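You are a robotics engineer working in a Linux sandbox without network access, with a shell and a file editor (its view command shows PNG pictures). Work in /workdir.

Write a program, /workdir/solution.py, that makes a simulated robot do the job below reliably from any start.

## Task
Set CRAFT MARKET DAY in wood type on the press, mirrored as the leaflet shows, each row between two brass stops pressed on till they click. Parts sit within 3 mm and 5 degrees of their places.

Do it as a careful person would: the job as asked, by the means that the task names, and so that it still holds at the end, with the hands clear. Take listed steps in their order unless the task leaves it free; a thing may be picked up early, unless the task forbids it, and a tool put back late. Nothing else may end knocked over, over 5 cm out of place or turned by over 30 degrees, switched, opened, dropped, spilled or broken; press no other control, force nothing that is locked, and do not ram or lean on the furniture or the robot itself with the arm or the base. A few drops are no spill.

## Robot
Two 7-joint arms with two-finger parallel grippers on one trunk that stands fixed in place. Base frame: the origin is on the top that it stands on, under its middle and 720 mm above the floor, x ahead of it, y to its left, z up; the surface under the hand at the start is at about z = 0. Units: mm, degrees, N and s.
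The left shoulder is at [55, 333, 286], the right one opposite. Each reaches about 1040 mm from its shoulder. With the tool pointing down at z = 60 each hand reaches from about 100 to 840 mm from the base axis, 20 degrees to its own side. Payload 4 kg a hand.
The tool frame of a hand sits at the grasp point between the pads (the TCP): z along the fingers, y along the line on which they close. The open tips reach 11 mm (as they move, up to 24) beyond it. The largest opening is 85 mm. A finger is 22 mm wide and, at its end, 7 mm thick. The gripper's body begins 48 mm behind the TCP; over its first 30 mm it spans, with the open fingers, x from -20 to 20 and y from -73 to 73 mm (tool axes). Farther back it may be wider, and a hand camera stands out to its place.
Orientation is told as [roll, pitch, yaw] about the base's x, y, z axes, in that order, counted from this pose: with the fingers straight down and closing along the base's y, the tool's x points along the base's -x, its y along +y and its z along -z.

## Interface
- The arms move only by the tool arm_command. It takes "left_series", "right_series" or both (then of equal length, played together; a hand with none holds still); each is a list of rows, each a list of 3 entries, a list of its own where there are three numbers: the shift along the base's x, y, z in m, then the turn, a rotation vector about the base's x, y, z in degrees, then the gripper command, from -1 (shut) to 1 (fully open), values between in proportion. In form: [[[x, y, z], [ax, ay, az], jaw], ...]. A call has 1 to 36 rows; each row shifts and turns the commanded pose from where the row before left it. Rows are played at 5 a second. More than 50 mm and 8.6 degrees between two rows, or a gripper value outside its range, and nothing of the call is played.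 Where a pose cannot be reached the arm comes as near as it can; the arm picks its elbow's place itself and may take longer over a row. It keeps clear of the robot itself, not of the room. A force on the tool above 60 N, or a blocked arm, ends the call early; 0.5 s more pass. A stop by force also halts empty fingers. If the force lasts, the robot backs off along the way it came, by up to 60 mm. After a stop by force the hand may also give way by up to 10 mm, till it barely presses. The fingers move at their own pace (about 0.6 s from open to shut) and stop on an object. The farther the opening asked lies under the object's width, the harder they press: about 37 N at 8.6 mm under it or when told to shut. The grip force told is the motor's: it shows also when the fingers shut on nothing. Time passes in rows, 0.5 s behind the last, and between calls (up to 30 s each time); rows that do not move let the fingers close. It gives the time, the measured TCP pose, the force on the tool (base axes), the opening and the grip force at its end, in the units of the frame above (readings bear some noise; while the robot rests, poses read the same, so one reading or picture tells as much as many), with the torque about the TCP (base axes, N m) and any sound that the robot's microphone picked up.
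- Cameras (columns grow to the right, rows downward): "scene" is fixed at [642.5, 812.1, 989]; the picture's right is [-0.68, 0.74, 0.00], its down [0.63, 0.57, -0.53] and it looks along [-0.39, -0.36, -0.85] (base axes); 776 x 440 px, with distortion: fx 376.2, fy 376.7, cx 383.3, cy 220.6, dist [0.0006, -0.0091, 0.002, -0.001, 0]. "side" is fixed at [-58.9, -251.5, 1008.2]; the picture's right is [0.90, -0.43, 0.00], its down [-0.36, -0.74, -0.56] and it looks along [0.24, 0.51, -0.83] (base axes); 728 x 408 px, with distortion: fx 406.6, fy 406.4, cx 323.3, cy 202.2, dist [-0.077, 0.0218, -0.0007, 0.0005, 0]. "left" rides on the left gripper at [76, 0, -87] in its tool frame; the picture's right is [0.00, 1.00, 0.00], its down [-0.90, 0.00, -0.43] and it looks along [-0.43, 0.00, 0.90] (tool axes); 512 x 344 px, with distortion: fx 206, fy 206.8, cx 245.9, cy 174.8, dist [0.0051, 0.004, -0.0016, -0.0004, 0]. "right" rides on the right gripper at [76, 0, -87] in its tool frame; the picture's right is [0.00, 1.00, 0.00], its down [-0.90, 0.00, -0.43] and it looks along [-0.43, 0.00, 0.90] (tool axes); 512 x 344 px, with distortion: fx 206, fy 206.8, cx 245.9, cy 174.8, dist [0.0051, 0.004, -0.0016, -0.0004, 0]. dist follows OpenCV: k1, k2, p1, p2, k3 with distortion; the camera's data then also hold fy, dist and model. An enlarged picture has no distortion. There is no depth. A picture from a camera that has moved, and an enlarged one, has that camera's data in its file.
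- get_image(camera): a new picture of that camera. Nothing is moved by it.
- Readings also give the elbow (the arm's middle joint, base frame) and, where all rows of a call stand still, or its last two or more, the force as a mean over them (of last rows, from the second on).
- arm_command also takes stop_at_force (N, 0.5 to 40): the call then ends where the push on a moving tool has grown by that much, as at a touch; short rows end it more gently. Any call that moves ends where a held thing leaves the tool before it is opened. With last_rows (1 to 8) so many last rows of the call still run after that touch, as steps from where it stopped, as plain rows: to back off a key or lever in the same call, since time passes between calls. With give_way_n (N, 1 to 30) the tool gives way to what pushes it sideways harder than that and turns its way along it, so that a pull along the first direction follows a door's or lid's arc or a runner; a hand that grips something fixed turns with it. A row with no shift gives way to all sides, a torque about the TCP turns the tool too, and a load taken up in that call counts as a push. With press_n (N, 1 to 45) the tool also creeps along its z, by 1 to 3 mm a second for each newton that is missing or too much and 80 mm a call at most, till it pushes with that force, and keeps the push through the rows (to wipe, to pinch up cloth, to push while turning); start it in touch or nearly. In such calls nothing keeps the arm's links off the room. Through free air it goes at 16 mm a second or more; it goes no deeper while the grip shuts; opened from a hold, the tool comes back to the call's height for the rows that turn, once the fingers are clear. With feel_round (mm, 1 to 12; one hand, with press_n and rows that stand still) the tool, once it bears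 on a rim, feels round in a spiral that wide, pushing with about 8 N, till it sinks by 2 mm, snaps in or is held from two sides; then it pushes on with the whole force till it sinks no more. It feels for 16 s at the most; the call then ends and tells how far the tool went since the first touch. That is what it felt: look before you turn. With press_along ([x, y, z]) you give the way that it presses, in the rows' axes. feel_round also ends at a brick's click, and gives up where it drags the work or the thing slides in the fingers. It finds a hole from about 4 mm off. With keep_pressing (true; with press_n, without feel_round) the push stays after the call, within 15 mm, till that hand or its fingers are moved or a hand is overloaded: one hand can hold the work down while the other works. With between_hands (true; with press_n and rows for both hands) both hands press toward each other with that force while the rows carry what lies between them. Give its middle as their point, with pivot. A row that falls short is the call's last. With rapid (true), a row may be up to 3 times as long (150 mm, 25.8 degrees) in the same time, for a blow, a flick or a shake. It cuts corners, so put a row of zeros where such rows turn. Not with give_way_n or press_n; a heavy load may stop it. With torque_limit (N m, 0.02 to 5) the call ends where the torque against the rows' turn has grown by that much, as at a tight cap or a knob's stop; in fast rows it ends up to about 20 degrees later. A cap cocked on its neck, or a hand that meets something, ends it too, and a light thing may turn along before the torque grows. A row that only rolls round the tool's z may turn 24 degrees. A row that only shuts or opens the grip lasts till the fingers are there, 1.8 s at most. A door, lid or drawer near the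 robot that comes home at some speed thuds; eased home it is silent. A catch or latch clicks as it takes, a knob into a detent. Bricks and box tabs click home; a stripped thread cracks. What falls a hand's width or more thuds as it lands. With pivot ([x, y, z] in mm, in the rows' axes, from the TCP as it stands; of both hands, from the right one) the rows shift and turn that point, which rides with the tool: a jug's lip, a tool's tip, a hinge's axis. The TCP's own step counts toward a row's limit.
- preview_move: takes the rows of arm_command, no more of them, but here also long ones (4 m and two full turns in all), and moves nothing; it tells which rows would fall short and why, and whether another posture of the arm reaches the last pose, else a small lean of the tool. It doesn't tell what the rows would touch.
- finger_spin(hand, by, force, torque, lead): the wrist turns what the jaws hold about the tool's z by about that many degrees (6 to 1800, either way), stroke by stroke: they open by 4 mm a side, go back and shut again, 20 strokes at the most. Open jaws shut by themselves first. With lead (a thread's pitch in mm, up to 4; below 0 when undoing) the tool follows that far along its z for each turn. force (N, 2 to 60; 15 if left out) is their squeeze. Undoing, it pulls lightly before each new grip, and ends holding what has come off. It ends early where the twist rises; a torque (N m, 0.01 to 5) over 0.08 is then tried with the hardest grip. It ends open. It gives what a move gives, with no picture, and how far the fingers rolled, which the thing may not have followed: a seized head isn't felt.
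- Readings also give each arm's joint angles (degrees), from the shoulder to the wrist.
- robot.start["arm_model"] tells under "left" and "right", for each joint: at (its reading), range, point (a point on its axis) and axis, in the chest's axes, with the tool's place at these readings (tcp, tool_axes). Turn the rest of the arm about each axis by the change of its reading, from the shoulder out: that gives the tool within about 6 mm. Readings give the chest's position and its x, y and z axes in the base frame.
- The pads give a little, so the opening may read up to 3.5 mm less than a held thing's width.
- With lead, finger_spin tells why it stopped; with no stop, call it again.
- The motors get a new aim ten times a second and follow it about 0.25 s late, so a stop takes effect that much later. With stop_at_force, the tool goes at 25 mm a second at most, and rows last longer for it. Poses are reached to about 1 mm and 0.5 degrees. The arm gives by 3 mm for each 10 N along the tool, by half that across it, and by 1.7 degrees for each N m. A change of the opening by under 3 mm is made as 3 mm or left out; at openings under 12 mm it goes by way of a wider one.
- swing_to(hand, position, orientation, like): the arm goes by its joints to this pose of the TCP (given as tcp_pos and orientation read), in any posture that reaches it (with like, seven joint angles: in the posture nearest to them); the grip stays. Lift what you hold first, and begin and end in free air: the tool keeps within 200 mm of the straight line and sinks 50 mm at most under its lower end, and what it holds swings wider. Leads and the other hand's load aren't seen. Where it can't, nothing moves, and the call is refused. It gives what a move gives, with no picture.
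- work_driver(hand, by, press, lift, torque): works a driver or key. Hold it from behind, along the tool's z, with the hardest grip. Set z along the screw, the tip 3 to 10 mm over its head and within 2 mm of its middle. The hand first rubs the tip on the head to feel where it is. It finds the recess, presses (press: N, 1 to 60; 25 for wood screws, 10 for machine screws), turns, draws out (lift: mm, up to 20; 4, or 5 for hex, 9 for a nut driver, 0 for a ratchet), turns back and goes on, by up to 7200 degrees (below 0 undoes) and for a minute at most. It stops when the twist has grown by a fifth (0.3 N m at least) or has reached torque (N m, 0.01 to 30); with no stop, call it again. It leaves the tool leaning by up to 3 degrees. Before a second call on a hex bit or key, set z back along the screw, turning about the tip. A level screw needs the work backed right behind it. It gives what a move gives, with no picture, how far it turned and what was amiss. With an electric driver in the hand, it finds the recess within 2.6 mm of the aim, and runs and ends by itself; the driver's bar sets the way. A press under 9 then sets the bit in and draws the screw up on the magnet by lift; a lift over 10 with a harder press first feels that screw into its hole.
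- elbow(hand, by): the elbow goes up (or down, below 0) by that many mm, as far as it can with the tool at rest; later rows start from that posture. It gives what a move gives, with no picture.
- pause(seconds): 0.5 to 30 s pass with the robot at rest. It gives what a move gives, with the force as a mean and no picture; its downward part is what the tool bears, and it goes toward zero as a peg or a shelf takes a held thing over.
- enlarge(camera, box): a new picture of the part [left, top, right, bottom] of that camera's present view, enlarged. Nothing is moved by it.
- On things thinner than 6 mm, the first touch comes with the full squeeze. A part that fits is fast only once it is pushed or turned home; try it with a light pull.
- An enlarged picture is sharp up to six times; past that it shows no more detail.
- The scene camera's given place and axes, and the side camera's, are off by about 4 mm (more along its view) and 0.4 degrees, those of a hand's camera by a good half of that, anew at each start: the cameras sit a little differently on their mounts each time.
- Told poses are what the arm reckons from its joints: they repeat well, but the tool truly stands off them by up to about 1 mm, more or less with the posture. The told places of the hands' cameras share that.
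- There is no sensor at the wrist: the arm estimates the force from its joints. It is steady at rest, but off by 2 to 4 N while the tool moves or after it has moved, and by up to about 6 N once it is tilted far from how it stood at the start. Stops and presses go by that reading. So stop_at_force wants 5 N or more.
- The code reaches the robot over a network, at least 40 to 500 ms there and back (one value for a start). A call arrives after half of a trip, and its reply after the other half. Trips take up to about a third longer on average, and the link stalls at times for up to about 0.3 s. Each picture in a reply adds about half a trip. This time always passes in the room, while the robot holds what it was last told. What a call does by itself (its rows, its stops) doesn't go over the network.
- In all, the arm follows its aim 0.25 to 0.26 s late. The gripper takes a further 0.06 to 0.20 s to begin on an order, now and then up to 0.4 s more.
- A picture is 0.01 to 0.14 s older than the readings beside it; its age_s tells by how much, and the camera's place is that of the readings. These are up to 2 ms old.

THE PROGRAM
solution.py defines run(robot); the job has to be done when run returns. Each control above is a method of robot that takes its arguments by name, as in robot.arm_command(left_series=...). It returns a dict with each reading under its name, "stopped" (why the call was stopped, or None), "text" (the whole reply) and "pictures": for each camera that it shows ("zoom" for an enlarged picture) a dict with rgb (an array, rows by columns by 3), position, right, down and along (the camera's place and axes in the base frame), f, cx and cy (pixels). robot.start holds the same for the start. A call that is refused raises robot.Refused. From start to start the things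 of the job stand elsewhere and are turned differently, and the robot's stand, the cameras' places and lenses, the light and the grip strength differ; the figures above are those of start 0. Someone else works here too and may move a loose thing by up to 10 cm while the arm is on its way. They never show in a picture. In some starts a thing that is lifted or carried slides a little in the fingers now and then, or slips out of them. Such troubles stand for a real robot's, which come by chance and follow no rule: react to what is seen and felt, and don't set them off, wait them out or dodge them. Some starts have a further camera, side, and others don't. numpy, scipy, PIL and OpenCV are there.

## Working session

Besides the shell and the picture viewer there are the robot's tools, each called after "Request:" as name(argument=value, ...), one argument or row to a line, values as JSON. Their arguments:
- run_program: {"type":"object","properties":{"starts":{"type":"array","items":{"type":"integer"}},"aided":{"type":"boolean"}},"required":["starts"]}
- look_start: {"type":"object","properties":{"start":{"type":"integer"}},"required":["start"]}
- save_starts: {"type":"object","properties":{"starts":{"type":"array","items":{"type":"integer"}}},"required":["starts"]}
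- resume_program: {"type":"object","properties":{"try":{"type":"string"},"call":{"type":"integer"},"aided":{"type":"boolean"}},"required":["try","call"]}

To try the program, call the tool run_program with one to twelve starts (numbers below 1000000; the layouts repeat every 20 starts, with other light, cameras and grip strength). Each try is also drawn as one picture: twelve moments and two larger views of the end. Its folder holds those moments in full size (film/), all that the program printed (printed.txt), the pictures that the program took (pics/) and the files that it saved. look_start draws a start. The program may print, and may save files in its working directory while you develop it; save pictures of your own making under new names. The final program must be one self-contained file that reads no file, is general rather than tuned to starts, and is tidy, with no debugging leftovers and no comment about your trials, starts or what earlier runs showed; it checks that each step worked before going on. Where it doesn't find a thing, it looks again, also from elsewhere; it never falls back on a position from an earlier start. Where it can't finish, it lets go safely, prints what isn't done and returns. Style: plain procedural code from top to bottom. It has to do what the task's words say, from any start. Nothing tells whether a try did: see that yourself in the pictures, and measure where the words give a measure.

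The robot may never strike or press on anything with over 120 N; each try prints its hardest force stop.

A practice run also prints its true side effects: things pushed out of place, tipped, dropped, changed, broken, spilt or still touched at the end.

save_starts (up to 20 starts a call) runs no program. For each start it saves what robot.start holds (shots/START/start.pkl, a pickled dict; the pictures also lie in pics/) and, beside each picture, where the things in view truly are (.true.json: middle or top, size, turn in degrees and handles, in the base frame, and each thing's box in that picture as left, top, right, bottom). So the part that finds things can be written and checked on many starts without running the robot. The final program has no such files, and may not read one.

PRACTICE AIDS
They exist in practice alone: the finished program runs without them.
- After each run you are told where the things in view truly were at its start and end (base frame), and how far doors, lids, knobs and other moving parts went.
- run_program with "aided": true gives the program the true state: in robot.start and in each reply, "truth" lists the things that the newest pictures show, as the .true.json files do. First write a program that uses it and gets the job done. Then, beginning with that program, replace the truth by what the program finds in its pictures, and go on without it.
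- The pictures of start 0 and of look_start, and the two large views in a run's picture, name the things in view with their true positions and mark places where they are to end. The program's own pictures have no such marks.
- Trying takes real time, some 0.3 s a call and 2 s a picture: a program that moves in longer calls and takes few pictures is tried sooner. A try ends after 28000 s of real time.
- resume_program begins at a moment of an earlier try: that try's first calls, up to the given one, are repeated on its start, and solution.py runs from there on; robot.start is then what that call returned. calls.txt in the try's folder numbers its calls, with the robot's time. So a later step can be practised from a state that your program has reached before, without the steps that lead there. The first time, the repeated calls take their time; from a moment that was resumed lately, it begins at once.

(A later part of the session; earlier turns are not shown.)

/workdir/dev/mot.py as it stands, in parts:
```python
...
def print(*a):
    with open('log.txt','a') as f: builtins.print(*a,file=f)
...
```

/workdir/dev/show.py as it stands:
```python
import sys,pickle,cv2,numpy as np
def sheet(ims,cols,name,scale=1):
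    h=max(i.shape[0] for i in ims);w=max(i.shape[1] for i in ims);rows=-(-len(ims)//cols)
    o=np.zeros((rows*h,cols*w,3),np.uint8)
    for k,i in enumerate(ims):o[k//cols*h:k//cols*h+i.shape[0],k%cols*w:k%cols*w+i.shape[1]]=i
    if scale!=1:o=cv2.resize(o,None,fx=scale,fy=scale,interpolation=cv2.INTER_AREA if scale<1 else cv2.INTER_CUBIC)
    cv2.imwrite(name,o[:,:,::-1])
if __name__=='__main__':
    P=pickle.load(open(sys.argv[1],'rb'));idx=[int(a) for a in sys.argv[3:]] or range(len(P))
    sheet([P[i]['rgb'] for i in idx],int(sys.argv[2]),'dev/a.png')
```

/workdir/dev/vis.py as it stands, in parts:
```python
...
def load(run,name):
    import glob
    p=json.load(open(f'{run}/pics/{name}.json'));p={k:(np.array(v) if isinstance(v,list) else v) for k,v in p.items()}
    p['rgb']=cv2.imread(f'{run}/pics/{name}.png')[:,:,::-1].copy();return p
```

```bash
cd /workdir && cat dev/hooks.py dev/an.sh dev/v1.py dev/lib.py; ls runs | tail -15
```

```text
import pickle as _pk, time as _tm, traceback as _tb
np.set_printoptions(precision=2,suppress=True,linewidth=200)
_LOG=open('log.txt','a',buffering=1);_PICS=[];_J=[None];_T0=_tm.time()
def log(*a):
    j=_J[0];print(f"[{j.now['clock'] if j else 0:6.1f} {_tm.time()-_T0:4.0f} p{len(_PICS)}]",*a,file=_LOG)
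def _wrap(name,after,before=None):
    f=globals()[name]
    def g(*a,**k):
        if before: before(*a,**k)
        r=f(*a,**k);after(r,*a,**k);return r
    globals()[name]=g
_LAST=[None];_REF=[np.eye(4)];_FITLOG=[False]
def _newjob(r,robot):
    _J[0]=r;e=robot.enlarge
    def enlarge(**k): _LAST[0]=e(**k);return _LAST[0]
    robot.enlarge=enlarge;el=robot.elbow;sw=robot.swing_to
    def elbow(**k):
        h=k['hand'];a=r.now;b=el(**k);log('    elbow',k,a[h+'_elbow'],b[h+'_elbow'],b['stopped']);return b
    def swing_to(**k): log('!swing',k);return sw(**k)
    robot.elbow=elbow;robot.swing_to=swing_to
_wrap('new_job',_newjob)
def _look(r,job,hand,*a,**k):
    shot=dict(_LAST[0]['pictures']['zoom'])
    _PICS.append(dict(shot=shot,hand=hand,mount=job.mount[hand].copy(),balance=job.balance[hand].copy(),opening=opening_now(job,hand),press=job.press.copy(),truth=_LAST[0].get('truth'),leaflet=job.leaflet,
        placed=[(p.kind,p.pose.copy()) for p in job.placed],loose=[(p.kind,p.pose.copy()) for p in job.loose],fits=[]));r.index=len(_PICS)-1
_wrap('look',_look)
def _pp(job,pose): return coords_of(inv(job.press)@pose).round()
def _play(r,job,hand,rows,**k):
    n=job.now;extra=[l[:150] for l in n['text'].split('\n') if not l.startswith(('left','right','clock','chest'))]
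    d=(inv(job.press)[:3,:3]@(tool_now(job,hand)-_REF[0])[:3,3])
    if k: log('    play',hand,{a:b for a,b in k.items() if a!='press_along'},d,n[hand+'_ft_force'],n[hand+'_gripper_width'],[e[:60] for e in extra])
    elif not r or extra: log('!   play',hand,_pp(job,tool_now(job,hand)),n[hand+'_ft_force'],n[hand+'_gripper_width'],extra)
_wrap('play',_play)
_wrap('travel',lambda r,job,hand,goal,*a,**k:log('   travel' if r else '!  travel',hand,_pp(job,goal),r,np.round(job.now[hand+'_joint angles']),k.get('climb','')))
def can_follow(job,hand,waypoints):
    reply=job.robot.preview_move(**{hand+"_series":rows_through(job,hand,steps_along(waypoints,400,60))})
    ok="fall short" not in reply["text"]
    if not ok: log('!   preview',hand,waypoints.round().astype(int).tolist(),reply['text'][:200].replace('\n',' '))
    return ok
_fit=fit
def fit(pic,pose,edges_of,*a,**k):
    r=_fit(pic,pose,edges_of,*a,**k)
    if _FITLOG[0]:
        if _FITLOG[0] is True: log('    fit',six_of(inv(pose)@r[0]),round(r[1],2))
        if hasattr(pic,'index'): _PICS[pic.index]['fits'].append((r[0],edges_of(pic,r[0])))
    return r
def _logged(name):
    f=globals()[name]
    def g(*a,**k):
        _FITLOG[0]=True
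        try: return f(*a,**k)
        finally: _FITLOG[0]=False
    globals()[name]=g
_logged('sight');_logged('in_place')
_fh=find_held
def find_held(pic,kind,e):
    _FITLOG[0]=False;r=_fh(pic,kind,e);_FITLOG[0]=True;log('    held',six_of(inv(e)@r[0]),round(r[1],2));_PICS[pic.index]['fits'].append((r[0],part_edges(kind)(pic,r[0])));return r
def _state(job):
    st={k:v for k,v in vars(job).items() if k not in('robot','views','lens')};st['now']={k:v for k,v in job.now.items() if k not in('pictures','truth')};return st
def _plan(r,job,kind,goal):
    if r is None: log('!plan None',kind);_pk.dump(_state(job),open('stuck.pkl','wb'));return
    _REF[0]=r.start@r.grip
    log(' plan' if r.final else '!plan relay',kind,r.hand,round(r.cost,2),r.span,coords_of(r.grip).round(),_pp(job,r.start@r.grip),_pp(job,r.end@r.grip))
_wrap('choose_plan',_plan)
_wrap('work_on',lambda *a:None,lambda job,step:log('STEP',step.name))
def _resc(r,job,part):
    log('!stray',part.kind,six_of(inv(job.press)@part.pose).round(),'lean',round(lean_of(part.pose)),'low',round(lowest(part.kind,part.pose),1));_plan(r,job,part.kind,None)
_wrap('rescue_plan',_resc)
_ANY=[]
def _any(r,pics,known,kinds,spot):
    log('!match_any',kinds,apply(inv(_J[0].press),spot).round(),[p.index for p in pics],r and (r.kind,(r.pose@middle_of(r.kind))[:3,3].round(1),round(lean_of(r.pose)),round(r.share,2)))
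    _ANY.append(([p.index for p in pics],known,kinds,spot,r));_pk.dump(_ANY,open('any.pkl','wb'))
    if r:
        for p in pics: _PICS[p.index]['fits'].append((r.pose,part_edges(r.kind)(p,r.pose)))
_wrap('match_anyhow',_any)
_wrap('take_back',lambda r,job,part:log('! take_back',part.name))
_wrap('pick_up',lambda r,job,p:log('  picked' if r else '! picked',r,opening_now(job,p.hand),six_of(p.in_hand@p.grip)))
def _sight(r,job,p):
    if r is None: log('! sight failed')
    else: _REF[0]=r@inv(p.in_hand);d=six_of(p.in_hand@p.grip);log('! slid' if norm(d[:3])>4 or norm(d[3:])>4 else '  sight',six_of(inv(p.end)@r),'in hand',d)
_wrap('sight',_sight)
for _n in('seat_letter','seat_stop','deliver','press_home','lay_down','carry','can_deliver'): _wrap(_n,lambda r,*a,_n=_n,**k:(r is None or r is False or r is np.False_) and log('! '+_n,r))
_wrap('in_place',lambda r,job,pic,part:log('  in_place',part.kind,r,six_of(inv(part.goal)@part.pose)))
_wrap('scan',lambda r,job,t,*d:log(' scan',apply(inv(job.press),t).round(),r is not None,missing(job),len(job.loose),[apply(inv(job.press),h)[:2].round().tolist() for h in job.hints]))
_wrap('doubt',lambda *a:None,lambda job,p:log('! doubt',p.kind))
_wrap('free_hand',lambda *a:None,lambda job:job.held and log('! free_hand',is_holding(job,job.held),_pp(job,tool_now(job,job.held.hand))))
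_wrap('survey',lambda r,job:_pk.dump(_state(job),open('job.pkl','wb')))
_run=run
def run(robot):
    try: _run(robot)
    except Exception: print(_tb.format_exc());log('!',_tb.format_exc())
    log('END');_pk.dump(_PICS,open('pics.pkl','wb'))
#!/bin/bash
# anomalies with their step
for d in runs/$1_start${2:-*}; do echo "== $d"; awk '/STEP/{s=$0;sub(/.*STEP the /,"",s);next} /\] !|\] END/{l=$0;sub(/ +[0-9]+ p/," p",l); if(s!=p){print "  # " s;p=s}; print substr(l,1,'${3:-150}')}' $d/log.txt; done
exec(open('/workdir/dev/lib.py').read())
# usage: v1.py run "[(start,i),...]" cols [scale] [mask]
run=sys.argv[1];ims=[];cache={};k=float(sys.argv[4]) if len(sys.argv)>4 else 1
for s,i in eval(sys.argv[2]):
    P=cache.setdefault(s,None) or R(run,s);cache[s]=P
    r=P[i];pic=pic_of(r)
    items=[(pose,part_edges(kk)(pic,pose),(0,0,255)) for kk,pose in r['loose']]+[(pose,e,(255,0,0)) for pose,e in r['fits']]
    im=draw(pic,items,k=k,mask=len(sys.argv)>5);cv2.putText(im,f'{s}/{i}',(5,20),0,.6,(255,255,0),2);ims.append(im)
sheet(ims,int(sys.argv[3]) if len(sys.argv)>3 else 3,'/workdir/dev/a.png')
import sys,pickle,glob,time,json
sys.path.insert(0,'/workdir/dev')
from show import sheet
for f in sorted(glob.glob('/workdir/src/s*.py')): exec(compile(open(f).read(),f,'exec'))
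np.set_printoptions(precision=2,suppress=True,linewidth=170)
L=lambda r:pickle.load(open(glob.glob(f'/workdir/runs/{r}*/pics.pkl')[0],'rb'))
CAM0=np.eye(4);CAM0[:3,:3]=np.array([[0,1,0],[-0.9033,0,-0.429],[-0.429,0,0.9033]]).T;CAM0[:3,3]=76,0,-87
def draw(pic,items,k=1,mask=True):
    im=np.clip(pic.rgb,0,255).astype(np.uint8)
    if mask: im[pic.free==0]=im[pic.free==0]//2+np.uint8([60,0,60])
    im=cv2.resize(im,None,fx=k,fy=k,interpolation=cv2.INTER_CUBIC)
    for pose,e,col in items:
        uv=(project(pic,apply(pose,e[:,:6].reshape(-1,2,3)))+.5)*k-.5
        for a,b in uv:
            if abs(a).max()<9000 and abs(b).max()<9000: cv2.line(im,tuple(np.int32(a*8)),tuple(np.int32(b*8)),col,1,cv2.LINE_AA,3)
    return im
def R(run,start): return pickle.load(open(glob.glob(f'/workdir/runs/{run}_start{start}/pics.pkl')[0],'rb'))
def pic_of(r,mask=True):
    p=picture_from(r['shot'],r['mount'],r['balance']);p.tool=p.told@inv(CAMERA)
    return cover(p,[apply(p.tool,b) for b in gripper_blocks(r['opening'])]) if mask else p
017_start0
017_start22
017_start4
017_start5
017_start6
018_start41
018_start42
018_start43
018_start44
018_start45
018_start47
018_start48
018_start49
018_start52
018_start53
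```

```bash
cd /workdir && dev/an.sh 018 42 170 | awk '!/preview/' | head -90; grep -n "elbow" runs/018_start42/log.txt | head -30; cat runs/018_start42/printed.txt
```

```text
== runs/018_start42
  # F of CRAFT
[ 290.2 p33] !   play left [179.  13.  85. 167.   0.  -0.] [0.4, -1.4, 0.0] 16.8 ['stopped in row 12 (left hand): the held thing left the tool; the commanded pose is now 
[ 290.2 p33] !  travel left [-37.  72.  86. 180.   0.   0.] False [ 10.  24. -29. 132.  25.  28.  44.] 0
[ 292.9 p33] ! carry False
[ 292.9 p33] ! deliver None
[ 292.9 p33] ! free_hand False [ -38.   71.   86. -180.    0.    0.]
  # A of MARKET
[ 410.8 p52] ! doubt A
[ 424.4 p53] ! picked False 58.9 [0. 0. 0. 0. 0. 0.]
  # E of MARKET
[ 532.0 p66] !   play left [ 241.   56.   88. -157.   11.    0.] [-0.2, -1.9, -0.8] 8.4 ['stopped in row 6 (left hand): the held thing left the tool; the commanded pose i
[ 532.0 p66] !  travel left [-65.   0.  87. 180.  10.   0.] False [ 13.  26. -25. 128.  16.  19.  17.] 0
[ 537.5 p66] ! carry False
[ 537.5 p66] ! deliver None
[ 537.5 p66] ! free_hand False [-65.   0.  88. 180.  10.  -0.]
[ 652.7 p85] ! take_back the A of MARKET
  # A of MARKET
[ 652.7 p85] !stray A [ 45.  -1.  21.  -2. -10.   0.] lean 10 low 16.5
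[ 652.7 p85] !plan relay A right 2.58 50.8 [ 2.  0. 25.  0. 10.  0.] [43.  0. 46. -0. -0. -2.] [282.  -0.  28.  -0.  10.   0.]
[ 683.8 p86] !stray R [ 4. -0. 19.  0. -0.  0.] lean 0 low 19.3
[ 683.8 p86] !plan relay R right 2.66 50.8 [ 1.  0. 25.  0.  5.  0.] [ 6. -0. 44.  0.  5.  0.] [ 201. -200.   28.   -0.    5.    0.]
[ 704.1 p87] !stray K [-31.   0.  19.  -0.   0.  -0.] lean 0 low 18.6
[ 704.1 p87] !plan relay K left 3.16 37 [  0.   4.  33. -90. -10.   0.] [-31.   4.  51. -90. -10.  -0.] [-240.   84.   36.  -90.  -10.    0.]
  # D of DAY
[ 906.3 p112] ! seat_letter False
  # A of DAY
[ 947.1 p118] ! seat_letter False
[ 953.2 p120] ! seat_letter False
[ 961.0 p122] ! seat_letter False
[ 968.5 p124] ! seat_letter False
[ 969.5 p124] ! deliver None
[ 969.5 p124] ! free_hand True [ 10. -72.  89.   1.  48.   0.]
[1001.1 p129] !  travel left [-25. -72.  83. 180.  30.   0.] False [ -51.   18.  -38.  138. -159.  -30.   86.] 
[1008.5 p129] !  travel left [-25. -72.  83. 180.  30.   0.] False [ -88.   19.  -25.   85. -172.  -78.  173.] 
[1008.5 p129] !  travel left [ -8. -45.  93. 150.  20.   0.] False [ -88.   19.  -25.   85. -172.  -78.  173.] 
[1008.5 p129] !  travel left [ -8. -45.  93. 150.  20.   0.] False [ -88.   19.  -25.   85. -172.  -78.  173.] 
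[1008.5 p129] !  travel left [  1. -33.  93. 135.  20.   0.] False [ -88.   19.  -25.   85. -172.  -78.  173.] 
[1008.5 p129] !  travel left [  1. -33.  93. 135.  20.   0.] False [ -88.   19.  -25.   85. -172.  -78.  173.] 
  # Y of DAY
[1056.9 p134] !  travel left [-278. -100.   89. -147.   30.   -0.] False [ -88.   19.  -25.   85. -172.  -78.  173.] 
[1056.9 p134] !  travel left [-278. -100.   89. -147.   30.   -0.] False [ -88.   19.  -25.   85. -172.  -78.  173.] 
[1056.9 p134] ! picked False 58.4 [ 0.  0.  0.  0.  0. -0.]
[1056.9 p134] !plan relay Y left 3.32 50.8 [ 0.  0. 25.  0.  0.  0.] [-274.  -97.   24.   33.    0.    0.] [240.  40.  25.  -0.   0.   0.]
[1134.1 p139] END
3:[  19.3   15 p1]     elbow {'hand': 'left', 'by': 255.68968595439912} [85.9, 710.9, 464.1] [124.9, 449.1, 684.0] None
73:[ 209.3  169 p21]     elbow {'hand': 'left', 'by': 52.72864825720137} [210.7, 189.0, 652.1] [213.0, 253.0, 669.9] None
128:[ 296.9  249 p33]     elbow {'hand': 'left', 'by': 49.71462123206868} [120.2, 513.0, 659.8] [152.1, 459.9, 675.0] None
140:[ 313.0  262 p37]     elbow {'hand': 'left', 'by': 102.44701984398046} [51.0, 67.0, 613.9] [122.0, 196.9, 680.0] None
212:[ 422.5  345 p52]     elbow {'hand': 'left', 'by': 60.61914290004927} [281.0, 320.0, 643.9] [219.1, 264.9, 670.1] None
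252:[ 496.3  397 p61]     elbow {'hand': 'left', 'by': 56.36739062429308} [320.0, 541.0, 541.1] [264.9, 570.1, 564.1] None
274:[ 535.4  426 p66]     elbow {'hand': 'left', 'by': 58.49299199962013} [121.0, 526.9, 653.0] [156.1, 451.1, 677.0] None
283:[ 555.0  439 p68]     elbow {'hand': 'left', 'by': 219.2948352601216} [-188.0, 589.0, 505.8] [17.1, 445.0, 688.0] None
292:[ 579.2  454 p72]     elbow {'hand': 'left', 'by': 205.14984113337778} [-184.9, 578.8, 520.0] [25.9, 442.0, 690.0] None
304:[ 611.2  473 p77]     elbow {'hand': 'right', 'by': 109.53929237041643} [-40.2, -78.1, 607.8] [65.0, -184.1, 681.0] None
330:[ 637.0  489 p81]     elbow {'hand': 'left', 'by': 54.558156255246786} [129.2, 141.9, 655.9] [156.1, 200.9, 675.0] None
344:[ 646.6  496 p83]     elbow {'hand': 'left', 'by': 109.20922176944873} [78.0, 598.0, 610.0] [136.0, 439.0, 685.0] None
436:[ 825.4  627 p101]     elbow {'hand': 'left', 'by': 53.242733287151054} [217.9, 426.1, 664.1] [158.1, 431.8, 682.1] None
532:[ 983.6  758 p124]     elbow {'hand': 'left', 'by': 76.68365389216478} [224.9, 479.1, 643.0] [189.1, 365.0, 685.0] None
563:[ 996.5  767 p127]     elbow {'hand': 'left', 'by': 49.47179090731902} [276.0, 250.9, 638.0] [223.8, 210.9, 654.0] None
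588:[1006.1  775 p129]     elbow {'hand': 'left', 'by': 73.53963857868666} [-29.9, 529.1, 645.0] [58.8, 464.0, 684.9] None
666:[1087.0  839 p135]     elbow {'hand': 'left', 'by': 86.38831280231545} [-42.9, 546.0, 632.1] [60.1, 464.1, 684.9] None
683:[1130.8  866 p139]     elbow {'hand': 'left', 'by': 163.43914075194175} [-80.0, 621.9, 554.8] [54.1, 468.1, 683.0] None
Gave up: 548.5692175540195 is not a number from -400 to 400
Not done: the left stop of CRAFT, the left stop of MARKET, the left stop of DAY
```

```bash
cd /workdir && sed -n 500,700p runs/018_start42/log.txt | cut -c1-260
```

```text
[ 940.3  722 p118]     held [ 1.51  0.71 -1.05 -0.12 -2.   -0.36] 0.78
[ 940.3  722 p118]     fit [ 0.3   0.47 -0.31  0.34  0.41  0.25] 0.69
[ 940.3  722 p118]     fit [ 0.62  0.3  -1.34  0.02  0.   -0.11] 0.78
[ 940.3  722 p118]   sight [ 1.14  1.07 -1.86  0.22  0.53  0.3 ] in hand [-1.26  0.66  0.55 -0.28 -2.19  0.23]
[ 943.5  725 p118]     play left {'stop_at_force': 8} [-1.99 -0.15  7.  ] [2.5, -1.2, -1.1] 50.8 []
[ 947.1  728 p118]     play left {'stop_at_force': 5} [-2.19 -0.15  2.9 ] [3.4, -1.5, -1.2] 50.8 ['stopped in row 6 (left hand): the force on the tool changed ']
[ 947.1  728 p118] ! seat_letter False
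[ 948.1  730 p120]     held [-0.01 -0.07  0.06 -0.07 -0.01  0.03] 0.75
[ 948.1  730 p120]     fit [ 0.26  0.31 -0.13  0.24  0.45  0.29] 0.66
[ 948.1  730 p120]     fit [ 0.6   0.22 -1.16  0.03  0.01 -0.02] 0.77
[ 948.1  730 p120]   sight [ 1.53  1.06 -1.19  0.17  0.53  0.22] in hand [-1.21  0.63  0.52 -0.22 -2.21  0.26]
[ 951.3  732 p120]     play left {'stop_at_force': 8} [-2.19  0.11  6.89] [2.7, -0.3, -1.7] 50.8 []
[ 953.2  733 p120]     play left {'stop_at_force': 5} [-2.49  0.11  2.19] [3.1, -1.4, -1.3] 50.8 ['stopped in row 7 (left hand): the force on the tool changed ']
[ 953.2  733 p120] ! seat_letter False
[ 954.4  735 p122]     held [-0.01  0.04 -0.01  0.01  0.02  0.03] 0.75
[ 954.4  735 p122]     fit [ 0.02  0.52 -0.23  0.21  0.48  0.29] 0.66
[ 954.4  735 p122]     fit [ 0.75  0.18 -1.23  0.04  0.01 -0.05] 0.8
[ 954.4  735 p122]   sight [ 1.55  1.08 -1.44  0.15  0.42  0.2 ] in hand [-1.22  0.67  0.52 -0.21 -2.19  0.23]
[ 957.5  737 p122]     play left {'stop_at_force': 8} [-2.86  0.42  6.32] [3.2, -1.4, -1.1] 50.8 []
[ 961.0  740 p122]     play left {'stop_at_force': 5} [-2.26  0.32  2.42] [3.6, -1.4, -1.2] 50.8 ['stopped in row 5 (left hand): the force on the tool changed ']
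[ 961.0  740 p122] ! seat_letter False
[ 962.0  742 p124]     held [-0.01 -0.08 -0.07 -0.08 -0.13  0.01] 0.77
[ 962.0  742 p124]     fit [ 0.1   0.49 -0.08  0.25  0.48  0.28] 0.68
[ 962.0  742 p124]     fit [ 0.81  0.36 -1.3   0.03  0.01 -0.06] 0.79
[ 962.0  742 p124]   sight [ 2.14  1.66 -1.76  0.19  0.43  0.25] in hand [-1.21  0.63  0.61 -0.15 -2.32  0.28]
[ 965.2  744 p124]     play left {'stop_at_force': 8} [-3.22 -0.39  6.79] [2.7, -1.5, -1.8] 50.8 []
[ 968.5  747 p124]     play left {'stop_at_force': 5} [-2.12 -0.59  2.69] [1.5, -2.2, -1.0] 50.8 ['stopped in row 6 (left hand): the force on the tool changed ']
[ 968.5  747 p124] ! seat_letter False
[ 969.5  748 p124] ! deliver None
[ 969.5  748 p124] ! free_hand True [ 10. -72.  89.   1.  48.   0.]
[ 973.5  751 p124]    travel left [247.  40.  88.  -0.  45.   0.] True [  52.   52.  -12.   90. -152.  -83.   12.] 0
[ 977.3  754 p124]     play left {'stop_at_force': 6} [234.66 111.03 -15.11] [1.8, -0.6, -1.4] 50.8 ['stopped in row 11 (left hand): the force on the tool changed']
[ 983.6  758 p124]     elbow {'hand': 'left', 'by': 76.68365389216478} [224.9, 479.1, 643.0] [189.1, 365.0, 685.0] None
[ 985.8  758 p124]    travel left [ 63.  41. 107. -90.   0.   0.] True [ -13.   19.  -26.  133. -164.  -31.  154.] 
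[ 985.8  759 p125]  scan [64. 72. 30.] True [] 5 [[-65.0, 0.0], [-38.0, 71.0], [-430.0, -337.0], [464.0, -353.0]]
[ 985.8  759 p125]     fit [ 0.89 -0.93  0.76  0.24  0.41  0.14] 0.77
[ 985.8  759 p125]     fit [ 0.17 -0.6  -0.5  -0.86 -0.79 -0.16] 0.77
[ 985.8  759 p125]   in_place C True [-0.26 -0.17 -1.75 -0.1   0.08  0.58]
[ 985.8  759 p125]     fit [ 0.88 -0.93  0.77  0.17  0.37  0.16] 0.77
[ 985.8  759 p125]     fit [ 0.29 -0.52  0.28 -0.71 -0.35 -0.17] 0.84
[ 985.8  759 p125]   in_place R True [ 0.77  0.34 -1.49  0.05 -1.73  0.31]
[ 985.8  759 p125]     fit [ 0.92 -0.84  0.62  0.27  0.29  0.16] 0.79
[ 985.8  759 p125]     fit [ 0.07 -0.15  0.45 -0.38  0.4   0.03] 0.71
[ 985.8  759 p125]   in_place A True [-0.1   0.2  -0.68 -0.21 -0.82 -0.07]
[ 985.8  759 p125]     fit [ 1.83 -1.22 -1.12  0.36 -0.68  0.41] 0.84
[ 985.8  759 p125]     fit [-1.33 -0.39  0.97 -1.23  1.36 -0.01] 0.69
[ 985.8  759 p125]   in_place F True [-0.98 -0.02 -0.6  -1.21 -0.86  0.24]
[ 985.8  759 p125]   in_place T False [-2.03  0.41 -2.19  0.03 -0.14  0.09]
[ 991.3  762 p125]    travel left [-59. 102. 106.  75.   0.   0.] True [ -34.   26.  -27.  122. -161.  -37.    9.] 
[ 991.3  763 p126]  scan [-67.  72.  29.] True [] 5 [[-65.0, 0.0], [-38.0, 71.0], [-430.0, -337.0], [464.0, -353.0]]
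[ 991.3  763 p126]     fit [ 1.02  0.66 -0.24  0.27 -0.42 -0.05] 0.76
[ 991.3  763 p126]     fit [-0.   -0.2   1.04  0.05 -0.39 -0.12] 1.0
[ 991.3  763 p126]   in_place T True [-2.03  0.21 -1.15  0.08 -0.53 -0.03]
[ 991.3  763 p126]   in_place M False [-0.07  0.46 -0.89  0.53 -0.4  -0.05]
[ 994.3  764 p126]    travel left [126.  12. 101.  15.  10.   0.] True [   0.   26.  -41.  130. -146.  -44.    8.] 
[ 994.3  765 p127]  scan [83.  0. 30.] True [] 5 [[-65.0, 0.0], [-38.0, 71.0], [-430.0, -337.0], [464.0, -353.0]]
[ 994.3  765 p127]     fit [1.03 0.19 0.11 0.47 0.02 0.22] 0.85
[ 994.3  765 p127]     fit [ 0.86 -0.03  0.16  0.13 -0.62 -0.22] 0.85
[ 994.3  765 p127]   in_place M True [ 0.79  0.42 -0.73  0.66 -1.02 -0.27]
[ 994.3  765 p127]     fit [0.96 0.17 0.13 0.48 0.06 0.21] 0.83
[ 994.3  765 p127]     fit [ 0.96 -0.09  0.98 -0.56 -1.95 -0.19] 0.84
[ 994.3  765 p127]   in_place A True [ 1.83 -0.33  0.23 -1.03 -2.31 -0.12]
[ 994.3  765 p127]   in_place R False [ 0.96 -0.02 -0.19  0.45  0.09  0.04]
[ 996.5  767 p127]     elbow {'hand': 'left', 'by': 49.47179090731902} [276.0, 250.9, 638.0] [223.8, 210.9, 654.0] None
[ 998.0  767 p127]    travel left [ 68. -17.  82. -15.  30.   0.] True [  38.   29.  -14.  140. -132.  -43.    9.] 
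[ 998.0  768 p128]  scan [ 5. -0. 31.] True [] 5 [[-65.0, 0.0], [-38.0, 71.0], [-430.0, -337.0], [464.0, -353.0]]
[ 998.0  768 p128]     fit [ 1.12  0.55 -0.93  0.37  0.01  0.29] 0.74
[ 998.0  768 p128]     fit [ 0.19 -0.08  0.3   0.16 -0.48 -0.43] 0.77
[ 998.0  768 p128]   in_place R True [ 1.15 -0.1   0.11  0.61 -0.38 -0.39]
[ 998.0  768 p128]     fit [ 0.99  0.53 -0.66  0.5   0.14  0.3 ] 0.82
[ 998.0  768 p128]     fit [ 0.98 -0.03 -0.08 -0.32 -0.11 -0.19] 0.86
[ 998.0  768 p128]   in_place K True [ 1.47 -0.07 -0.03 -0.38 -0.32 -0.24]
[ 998.0  768 p128]     fit [ 1.02  0.49 -0.66  0.56  0.1   0.32] 0.86
[ 998.0  768 p128]     fit [ 1.53  0.51  0.18  0.08 -0.1  -0.14] 0.68
[ 998.0  768 p128]   in_place E True [-0.67  0.35 -0.26 -0.17 -0.65 -0.42]
[ 998.0  768 p128]   in_place T False [ 0.52 -0.06 -1.11  0.01 -0.48  0.26]
[1001.1  769 p128]    travel left [-61.  -0. 107.  -0.   0.   0.] True [ -51.   18.  -38.  138. -159.  -30.   86.] 
[1001.1  770 p129]  scan [-92.  -0.  30.] True [] 5 [[-65.0, 0.0], [-38.0, 71.0], [-430.0, -337.0], [464.0, -353.0]]
[1001.1  770 p129]     fit [ 0.78  0.26 -0.67  0.29  0.51 -0.14] 0.82
[1001.1  770 p129]     fit [-0.36  0.26  0.42  0.3  -0.71  0.34] 0.8
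[1001.1  770 p129]   in_place T True [ 0.16  0.2  -0.69  0.31 -1.18  0.61]
[1001.1  770 p129]   in_place D False [-0.35 -0.56  0.42 -0.58 -0.28  0.22]
[1001.1  771 p129] !   preview left [[290, 412, 107, -90, 0, 0], [308, 401, 110, -251, 9, 0], [217, 375, 83, -270, 30, 0]] left hand would fall short: row 4 (row 4: joint 6, 7 at its end (1 is at the shoulder); short by 65.0 mm and 19.0 degrees; another postur
[1001.1  771 p129] !   preview left [[290, 412, 107, -90, 0, 0], [294, 472, 112, -124, 5, 0], [330, 476, 107, -162, 13, 0], [350, 459, 102, -195, 18, 0], [314, 392, 97, -233, 25, 0], [217, 375, 83, -270, 30, 0]] left hand would fall short: row 5 (row 5: joint 
[1001.1  771 p129] !   preview left [[290, 412, 107, -90, 0, 0], [312, 470, 153, -124, 5, 0], [333, 490, 148, -163, 12, 0], [356, 457, 144, -198, 18, 0], [323, 409, 139, -232, 24, 0], [217, 375, 83, -270, 30, 0]] left hand would fall short: row 5 (row 5: joint
[1001.1  772 p129] !   preview left [[290, 412, 107, -90, 0, 0], [328, 495, 158, -142, 8, 0], [382, 472, 152, -180, 14, 0], [337, 438, 146, -225, 22, 0], [217, 375, 83, -270, 30, 0]] left hand would fall short: row 4 (row 4: joint 6, 7 at its end (1 is at the 
[1001.1  772 p129] !   preview left [[290, 412, 107, -90, 0, 0], [375, 572, 107, -132, 9, 0], [379, 501, 101, -178, 12, 0], [315, 473, 95, -215, 22, 0], [217, 375, 83, -270, 30, 0]] left hand would fall short: row 4 (row 4: joint 6, 7 at its end (1 is at the s
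[1001.1  772 p129] !  travel left [-25. -72.  83. 180.  30.   0.] False [ -51.   18.  -38.  138. -159.  -30.   86.] 
[1006.1  775 p129]     elbow {'hand': 'left', 'by': 73.53963857868666} [-29.9, 529.1, 645.0] [58.8, 464.0, 684.9] None
[1008.5  775 p129]    travel left [-384.  -82.  310.  -20.    0.    0.] True [ -88.   19.  -25.   85. -172.  -78.  173.] 
[1008.5  775 p129] !   preview left [[207, 734, 309, -110, 0, 0], [263, 506, 155, -238, 7, 0], [217, 375, 83, -270, 30, 0]] left hand would fall short: row 3, 4 (row 3: joint 6, 7 at its end (1 is at the shoulder); short by 23.0 mm and 12.0 degrees; another po
[1008.5  775 p129] !   preview left [[207, 734, 309, -110, 0, 0], [209, 662, 217, -229, 28, 0], [217, 375, 83, -270, 30, 0]] left hand would fall short: row 2, 3, 4 (row 2: joint 6, 7 at its end (1 is at the shoulder); short by 7.0 mm and 9.0 degrees; another 
[1008.5  776 p129] !   preview left [[207, 734, 309, -110, 0, 0], [141, 671, 294, -207, 16, 0], [217, 375, 83, -270, 30, 0]] left hand would fall short: row 2, 3, 4 (row 2: joint 6, 7 at its end (1 is at the shoulder); short by 31.0 mm and 33.0 degrees; anothe
[1008.5  776 p129] !   preview left [[207, 734, 309, -110, 0, 0], [304, 603, 278, -232, 21, 0], [217, 375, 83, -270, 30, 0]] left hand would fall short: row 3, 4 (row 3: joint 6, 7 at its end (1 is at the shoulder); short by 53.0 mm and 40.0 degrees; another p
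[1008.5  776 p129] !   preview left [[207, 734, 309, -110, 0, 0], [219, 691, 322, -155, 8, 0], [208, 699, 280, -214, 22, 0], [217, 375, 83, -270, 30, 0]] left hand would fall short: row 2, 3, 4 (row 2: joint 6, 7 at its end (1 is at the shoulder); short by 5.0
[1008.5  776 p129] !  travel left [-25. -72.  83. 180.  30.   0.] False [ -88.   19.  -25.   85. -172.  -78.  173.] 
[1008.5  777 p129] !   preview left [[207, 734, 309, -110, 0, 0], [288, 490, 164, -263, 6, 0], [245, 358, 93, -300, 20, 0]] left hand would fall short: row 3, 4 (row 3: joint 6, 7 at its end (1 is at the shoulder); short by 95.0 mm and 49.0 degrees; another po
[1008.5  777 p129] !   preview left [[207, 734, 309, -110, 0, 0], [186, 727, 281, -182, 7, 0], [245, 358, 93, -300, 20, 0]] left hand would fall short: row 2, 3, 4 (row 2: joint 6, 7 at its end (1 is at the shoulder); short by 6.0 mm and 13.0 degrees; another 
[1008.5  777 p129] !   preview left [[207, 734, 309, -110, 0, 0], [265, 696, 276, -147, 4, 0], [325, 606, 233, -186, 9, 0], [349, 516, 189, -221, 12, 0], [317, 403, 146, -261, 17, 0], [245, 358, 93, -300, 20, 0]] left hand would fall short: row 4, 5 (row 4: jo
[1008.5  777 p129] !   preview left [[207, 734, 309, -110, 0, 0], [222, 649, 314, -231, 16, 0], [245, 358, 93, -300, 20, 0]] left hand would fall short: row 2, 3, 4, 5 (row 2: joint 6, 7 at its end (1 is at the shoulder); short by 8.0 mm and 13.0 degrees; anot
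[1008.5  778 p129] !   preview left [[207, 734, 309, -110, 0, 0], [360, 677, 221, -172, -2, 0], [245, 358, 93, -300, 20, 0]] left hand would fall short: row 3, 4, 5 (row 3: joint 6, 7 at its end (1 is at the shoulder); short by 5.0 mm and 2.0 degrees; another 
[1008.5  778 p129] !  travel left [ -8. -45.  93. 150.  20.   0.] False [ -88.   19.  -25.   85. -172.  -78.  173.] 
[1008.5  778 p129] !   preview left [[207, 734, 309, -110, 0, 0], [288, 490, 164, -263, 6, 0], [245, 358, 93, -300, 20, 0]] left hand would fall short: row 3, 4 (row 3: joint 6, 7 at its end (1 is at the shoulder); short by 95.0 mm and 49.0 degrees; another po
[1008.5  778 p129] !   preview left [[207, 734, 309, -110, 0, 0], [186, 727, 281, -182, 7, 0], [245, 358, 93, -300, 20, 0]] left hand would fall short: row 2, 3, 4 (row 2: joint 6, 7 at its end (1 is at the shoulder); short by 6.0 mm and 13.0 degrees; another 
[1008.5  779 p129] !   preview left [[207, 734, 309, -110, 0, 0], [265, 696, 276, -147, 4, 0], [325, 606, 233, -186, 9, 0], [349, 516, 189, -221, 12, 0], [317, 403, 146, -261, 17, 0], [245, 358, 93, -300, 20, 0]] left hand would fall short: row 4, 5 (row 4: jo
[1008.5  779 p129] !   preview left [[207, 734, 309, -110, 0, 0], [222, 649, 314, -231, 16, 0], [245, 358, 93, -300, 20, 0]] left hand would fall short: row 2, 3, 4, 5 (row 2: joint 6, 7 at its end (1 is at the shoulder); short by 8.0 mm and 13.0 degrees; anot
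[1008.5  779 p129] !   preview left [[207, 734, 309, -110, 0, 0], [360, 677, 221, -172, -2, 0], [245, 358, 93, -300, 20, 0]] left hand would fall short: row 3, 4, 5 (row 3: joint 6, 7 at its end (1 is at the shoulder); short by 5.0 mm and 2.0 degrees; another 
[1008.5  779 p129] !  travel left [ -8. -45.  93. 150.  20.   0.] False [ -88.   19.  -25.   85. -172.  -78.  173.] 
[1008.5  780 p129] !   preview left [[207, 734, 309, -110, 0, 0], [298, 482, 164, -276, 6, 0], [257, 349, 93, -315, 20, 0]] left hand would fall short: row 2, 3, 4 (row 2: joint 6, 7 at its end (1 is at the shoulder); short by 20.0 mm and 12.0 degrees; another
[1008.5  780 p129] !   preview left [[207, 734, 309, -110, 0, 0], [285, 648, 256, -173, 10, 0], [323, 523, 202, -205, 8, 0], [301, 439, 148, -270, 11, 0], [257, 349, 93, -315, 20, 0]] left hand would fall short: row 4, 5, 6 (row 4: joint 6, 7 at its end (1 is 
[1008.5  780 p129] !   preview left [[207, 734, 309, -110, 0, 0], [276, 682, 277, -154, 5, 0], [334, 588, 233, -191, 8, 0], [362, 515, 190, -234, 12, 0], [331, 398, 147, -271, 16, 0], [257, 349, 93, -315, 20, 0]] left hand would fall short: row 3, 4, 5 (row 3:
[1008.5  781 p129] !   preview left [[207, 734, 309, -110, 0, 0], [153, 663, 297, -235, 11, 0], [257, 349, 93, -315, 20, 0]] left hand would fall short: row 2, 3, 4, 5 (row 2: joint 6, 7 at its end (1 is at the shoulder); short by 15.0 mm and 21.0 degrees; ano
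[1008.5  781 p129] !   preview left [[207, 734, 309, -110, 0, 0], [365, 673, 221, -176, -2, 0], [257, 349, 93, -315, 20, 0]] left hand would fall short: row 3, 4, 5 (row 3: joint 6, 7 at its end (1 is at the shoulder); short by 44.0 mm and 18.0 degrees; anothe
[1008.5  781 p129] !  travel left [  1. -33.  93. 135.  20.   0.] False [ -88.   19.  -25.   85. -172.  -78.  173.] 
[1008.5  781 p129] !   preview left [[207, 734, 309, -110, 0, 0], [298, 482, 164, -276, 6, 0], [257, 349, 93, -315, 20, 0]] left hand would fall short: row 2, 3, 4 (row 2: joint 6, 7 at its end (1 is at the shoulder); short by 20.0 mm and 12.0 degrees; another
[1008.5  782 p129] !   preview left [[207, 734, 309, -110, 0, 0], [285, 648, 256, -173, 10, 0], [323, 523, 202, -205, 8, 0], [301, 439, 148, -270, 11, 0], [257, 349, 93, -315, 20, 0]] left hand would fall short: row 4, 5, 6 (row 4: joint 6, 7 at its end (1 is 
[1008.5  782 p129] !   preview left [[207, 734, 309, -110, 0, 0], [276, 682, 277, -154, 5, 0], [334, 588, 233, -191, 8, 0], [362, 515, 190, -234, 12, 0], [331, 398, 147, -271, 16, 0], [257, 349, 93, -315, 20, 0]] left hand would fall short: row 3, 4, 5 (row 3:
[1008.5  782 p129] !   preview left [[207, 734, 309, -110, 0, 0], [153, 663, 297, -235, 11, 0], [257, 349, 93, -315, 20, 0]] left hand would fall short: row 2, 3, 4, 5 (row 2: joint 6, 7 at its end (1 is at the shoulder); short by 15.0 mm and 21.0 degrees; ano
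[1008.5  782 p129] !   preview left [[207, 734, 309, -110, 0, 0], [365, 673, 221, -176, -2, 0], [257, 349, 93, -315, 20, 0]] left hand would fall short: row 3, 4, 5 (row 3: joint 6, 7 at its end (1 is at the shoulder); short by 44.0 mm and 18.0 degrees; anothe
[1008.5  783 p129] !  travel left [  1. -33.  93. 135.  20.   0.] False [ -88.   19.  -25.   85. -172.  -78.  173.] 
[1021.2  787 p129]    travel right [ 13. -57. 108. 150.   0.   0.] True [ 69.  66. -24.  36.  22.  81. 157.] 
[1021.2  787 p130]  scan [ 40. -72.  32.] True [] 5 [[-65.0, 0.0], [-38.0, 71.0], [-430.0, -337.0], [464.0, -353.0]]
[1021.2  787 p130]     fit [ 0.62  0.51 -0.21  0.98 -0.35 -0.07] 0.82
[1021.2  787 p130]     fit [ 0.44  0.08  0.23 -0.4   0.23  0.21] 0.96
[1021.2  787 p130]   in_place D True [ 0.09 -0.47  0.65 -0.98 -0.05  0.43]
[1021.2  787 p130] STEP the A of DAY
[1021.2  788 p130]  plan A right 0.65 50.8 [ 2.  0. 26.  0. 10.  0.] [242.  40.  26.  -0.  10.   0.] [  5. -72.  46.  -0.  10.  -0.]
[1027.0  790 p130]    travel right [242.  40.  87.  -0.  10.   0.] True [ 57.  37.   4. 100. -14.  35.  47.] 
[1030.3  793 p131]     play right {'stop_at_force': 8} [ 0.12  0.71 -0.34] [0.6, -1.5, -0.3] 58.9 []
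[1034.1  796 p131]   picked True 50.8 [-0.33  0.12  0.61  0.28 -0.03 -0.23]
[1037.2  799 p131]    travel right [  5. -72.  87.  -0.  10.  -0.] True [ 80.  57.  10.  56. -13.  58.  22.] 0
[1037.2  800 p133]     held [ 1.35  0.32 -0.29 -0.12 -0.46 -0.2 ] 0.83
[1037.2  800 p133]     fit [ 0.87  0.15 -0.2   0.25 -0.36 -0.05] 0.85
[1037.2  800 p133]     fit [ 0.24  0.54 -0.74  0.03 -0.05  0.02] 0.88
[1037.2  800 p133]   sight [ 0.6   0.48 -2.14  0.15 -0.28 -0.02] in hand [-1.5   0.49  0.69  0.36 -0.49 -0.01]
[1041.1  803 p133]     play right {'stop_at_force': 8} [-2.38  0.18  7.35] [0.1, -0.5, -1.5] 50.8 []
[1045.0  806 p133]     play right {'stop_at_force': 5} [-2.78  0.19  1.15] [0.0, 0.3, 0.7] 50.8 ['stopped in row 7 (right hand): the force on the tool changed']
[1046.4  808 p133]     play right {'stop_at_force': 8} [0.52 0.48 1.25] [-0.7, 0.8, 1.1] 50.8 []
[1049.1  810 p134]     fit [ 0.93  0.37 -0.46  0.51 -0.41 -0.  ] 0.82
[1049.1  810 p134]     fit [ 0.46  0.18  0.36 -0.23 -0.04 -0.2 ] 0.87
[1049.1  810 p134]   in_place A True [ 0.46  0.18  0.36 -0.23 -0.04 -0.2 ]
[1049.1  810 p134] STEP the Y of DAY
[1049.1  810 p134]  plan Y left 1.48 50.8 [ -6.   0.  28. 180.  30.   0.] [-278. -100.   27. -147.   30.   -0.] [-43. -72.  48. 180.  30.   0.]
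[1056.9  814 p134]    travel right [ 895.  141.  310. -120.    0.    0.] True [  8.  22.  56.  87. -18.  80.  19.] 
[1056.9  814 p134] !   preview left [[206, 734, 309, -110, 0, 0], [189, 629, 89, -237, 30, 0]] left hand would fall short: row 2, 3 (row 2: joint 6, 7 at its end (1 is at the shoulder); short by 22.0 mm and 12.0 degrees; another posture of the arm reaches the 
[1056.9  815 p134] !   preview left [[206, 734, 309, -110, 0, 0], [183, 706, 286, -119, 7, 0], [189, 629, 89, -237, 30, 0]] left hand would fall short: row 3 (row 3: joint 6, 7 at its end (1 is at the shoulder); short by 96.0 mm and 54.0 degrees; another postu
[1056.9  815 p134] !   preview left [[206, 734, 309, -110, 0, 0], [248, 648, 166, -175, 16, 0], [189, 629, 89, -237, 30, 0]] left hand would fall short: row 3, 4 (row 3: joint 6, 7 at its end (1 is at the shoulder); short by 25.0 mm and 16.0 degrees; another p
[1056.9  815 p134] !   preview left [[206, 734, 309, -110, 0, 0], [205, 677, 255, -178, 7, 0], [212, 682, 240, -180, 17, 0], [189, 629, 89, -237, 30, 0]] left hand would fall short: row 4 (row 4: joint 6, 7 at its end (1 is at the shoulder); short by 150.0 mm 
[1056.9  815 p134] !   preview left [[206, 734, 309, -110, 0, 0], [196, 750, 241, -178, 25, 0], [189, 629, 89, -237, 30, 0]] left hand would fall short: row 2, 3 (row 2: joint 6, 7 at its end (1 is at the shoulder); short by 9.0 mm and 9.0 degrees; another pos
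[1056.9  815 p134] !  travel left [-278. -100.   89. -147.   30.   -0.] False [ -88.   19.  -25.   85. -172.  -78.  173.] 
[1056.9  816 p134] !   preview left [[206, 734, 309, -110, 0, 0], [189, 629, 89, -237, 30, 0]] left hand would fall short: row 2, 3 (row 2: joint 6, 7 at its end (1 is at the shoulder); short by 22.0 mm and 12.0 degrees; another posture of the arm reaches the 
[1056.9  816 p134] !   preview left [[206, 734, 309, -110, 0, 0], [183, 706, 286, -119, 7, 0], [189, 629, 89, -237, 30, 0]] left hand would fall short: row 3 (row 3: joint 6, 7 at its end (1 is at the shoulder); short by 96.0 mm and 54.0 degrees; another postu
[1056.9  816 p134] !   preview left [[206, 734, 309, -110, 0, 0], [248, 648, 166, -175, 16, 0], [189, 629, 89, -237, 30, 0]] left hand would fall short: row 3, 4 (row 3: joint 6, 7 at its end (1 is at the shoulder); short by 25.0 mm and 16.0 degrees; another p
[1056.9  816 p134] !   preview left [[206, 734, 309, -110, 0, 0], [205, 677, 255, -178, 7, 0], [212, 682, 240, -180, 17, 0], [189, 629, 89, -237, 30, 0]] left hand would fall short: row 4 (row 4: joint 6, 7 at its end (1 is at the shoulder); short by 150.0 mm 
[1056.9  817 p134] !   preview left [[206, 734, 309, -110, 0, 0], [196, 750, 241, -178, 25, 0], [189, 629, 89, -237, 30, 0]] left hand would fall short: row 2, 3 (row 2: joint 6, 7 at its end (1 is at the shoulder); short by 9.0 mm and 9.0 degrees; another pos
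[1056.9  817 p134] !  travel left [-278. -100.   89. -147.   30.   -0.] False [ -88.   19.  -25.   85. -172.  -78.  173.] 
[1056.9  817 p134] ! picked False 58.4 [ 0.  0.  0.  0.  0. -0.]
[1056.9  817 p134] STEP the Y of DAY
[1056.9  818 p134] !plan relay Y left 3.32 50.8 [ 0.  0. 25.  0.  0.  0.] [-274.  -97.   24.   33.    0.    0.] [240.  40.  25.  -0.   0.   0.]
[1062.8  820 p134]    travel left [-274.  -97.   86.   33.    0.    0.] True [ -84.   26.  -23.  127. -160.  -31.  102.] 
[1066.1  823 p135]     play left {'stop_at_force': 8} [-0.67  0.03  1.23] [-0.2, -0.7, 0.7] 58.4 []
[1069.0  825 p135]   picked True 50.8 [-0.59  0.13  0.67  0.29 -0.2  -0.47]
[1074.1  829 p135]    travel left [240.  40.  86.  -0.   0.   0.] True [  17.   30.  -30.  122. -154.  -35.   25.] 0
[1078.2  833 p135]     play left {'stop_at_force': 6} [513.45 137.01   1.23] [-0.5, -0.6, 0.5] 50.8 ['stopped in row 13 (left hand): the force on the tool changed']
[1080.4  834 p135] STEP the Y of DAY
[1080.4  834 p135]  plan Y right 0.48 50.8 [ 2.  0. 26.  0. 10.  0.] [242.  40.  26.  -0.  10.   0.] [-36. -72.  46.  -0.  10.  -0.]
[1087.0  839 p135]     elbow {'hand': 'left', 'by': 86.38831280231545} [-42.9, 546.0, 632.1] [60.1, 464.1, 684.9] None
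[1089.6  839 p135]    travel left [-384.  -82.  310.  -20.    0.    0.] True [ -87.   19.  -25.   85. -172.  -78.  172.] 
[1094.3  841 p135]    travel right [242.  40.  87.  -0.  10.   0.] True [ 58.  37.   6. 100. -16.  36.  48.] 
[1098.4  844 p136]     play right {'stop_at_force': 8} [ 0.02  0.31 -1.14] [-0.2, 0.6, 1.1] 58.9 []
[1101.3  846 p136]   picked True 50.8 [ 0.55  0.11 -0.25  0.25  0.33 -0.05]
[1104.5  849 p136]    travel right [-36. -72.  87.  -0.  10.  -0.] True [ 80.  63.  10.  42. -13.  66.  19.] 0
[1104.5  850 p138]     held [ 0.49  0.38 -0.58  0.38  0.17  0.23] 0.86
[1104.5  850 p138]     fit [ 0.89  0.21 -0.49  0.3  -0.03 -0.01] 0.77
[1104.5  850 p138]     fit [-0.02  0.06  0.09  0.01  0.03 -0.  ] 0.91
[1104.5  850 p138]   sight [ 0.75 -0.09 -2.01  0.2   0.09 -0.03] in hand [-0.11  0.32  0.23 -0.08  0.5  -0.35]
[1107.8  852 p138]     play right {'stop_at_force': 8} [-2.08 -0.34  5.82] [0.4, -0.6, -0.4] 50.8 []
[1111.2  855 p138]     play right {'stop_at_force': 5} [-2.78  0.36  0.82] [0.8, -0.6, 3.4] 50.8 []
[1112.6  856 p138]     play right {'stop_at_force': 8} [-0.68  0.26  0.52] [0.8, 0.0, 3.0] 50.8 []
[1114.6  858 p139]     fit [ 0.89  0.67 -0.79  0.37 -0.08  0.08] 0.75
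[1114.6  858 p139]     fit [-0.48  0.01  0.1   0.38  0.49  0.1 ] 0.95
[1114.6  858 p139]   in_place Y True [-0.48  0.01  0.1   0.38  0.49  0.1 ]
[1120.2  860 p139]    travel right [ 895.  141.  310. -120.    0.    0.] True [  8.  23.  58.  87. -20.  81.  21.] 
[1130.8  866 p139]     elbow {'hand': 'left', 'by': 163.43914075194175} [-80.0, 621.9, 554.8] [54.1, 468.1, 683.0] None
[1134.1  866 p139]    travel left [-384.  -82.  310.  -20.    0.    0.] True [ -90.   20.  -28.   85. -171.  -78.  171.] 
[1134.1  866 p139] END
```

```bash
cd /workdir && python3 -c "
import pickle
s=pickle.load(open('shots/0/start.pkl','rb'))
m=s['arm_model']['left']
for k,v in m.items(): print(k,v)
m=s['arm_model']['right']
for k,v in m.items(): print(k,v)
"; tail -5 runs/018_start42/calls.txt; ls runs/018_start42
```

```text
at [-58.22, 23.66, 21.72, 78.7, -8.68, 79.25, -100.14]
range [[-175.0, 175.0], [-126.0, 126.0], [-175.0, 175.0], [2.0, 145.0], [-175.0, 175.0], [-117.0, 117.0], [-175.0, 175.0]]
point [[60.0, 330.0, -128.3], [55.4, 332.8, 0.0], [94.5, 407.9, 192.7], [145.1, 478.4, 384.5], [187.2, 678.8, 344.8], [205.6, 781.2, 325.1], [205.8, 781.3, 157.6]]
axis [[0.0, 0.0, -1.0], [-0.8501, 0.5267, 0.0], [0.2113, 0.3411, 0.916], [-0.9683, 0.2011, 0.1485], [0.1724, 0.9673, -0.186], [-0.9845, 0.1755, 0.0002], [-0.0001, 0.0006, -1.0]]
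slides [False, False, False, False, False, False, False]
tcp [205.8, 781.3, 15.6]
tool_axes [[-1.0, -0.0005, 0.0001], [-0.0005, 1.0, 0.0006], [-0.0001, 0.0006, -1.0]]
at [48.26, 23.54, 0.11, 79.73, -0.11, 76.68, 131.88]
range [[-175.0, 175.0], [-126.0, 126.0], [-175.0, 175.0], [2.0, 145.0], [-175.0, 175.0], [-117.0, 117.0], [-175.0, 175.0]]
point [[60.0, -330.0, -128.3], [64.0, -333.6, 0.0], [124.7, -275.1, 192.9], [175.9, -208.2, 385.8], [306.5, -52.9, 337.9], [375.2, 24.1, 313.6], [375.0, 24.4, 146.2]]
axis [[0.0, 0.0, 1.0], [-0.7462, 0.6658, 0.0], [-0.2659, -0.2979, -0.9168], [-0.7449, 0.6671, -0.0008], [-0.6495, -0.7249, 0.2295], [-0.7447, 0.6674, 0.001], [0.0002, -0.0013, 1.0]]
slides [False, False, False, False, False, False, False]
tcp [375.0, 24.6, 4.1]
tool_axes [[-1.0, -0.0002, 0.0002], [-0.0002, 1.0, 0.0013], [-0.0002, 0.0013, -1.0]]
867 1120.4 s preview_move
868 1125.8 s arm_command
869 1126.0 s preview_move
870 1130.8 s arm_command
871 1134.1 s elbow
calls.txt
film
film.png
job.pkl
log.txt
pics
pics.pkl
printed.txt
solution.py
```

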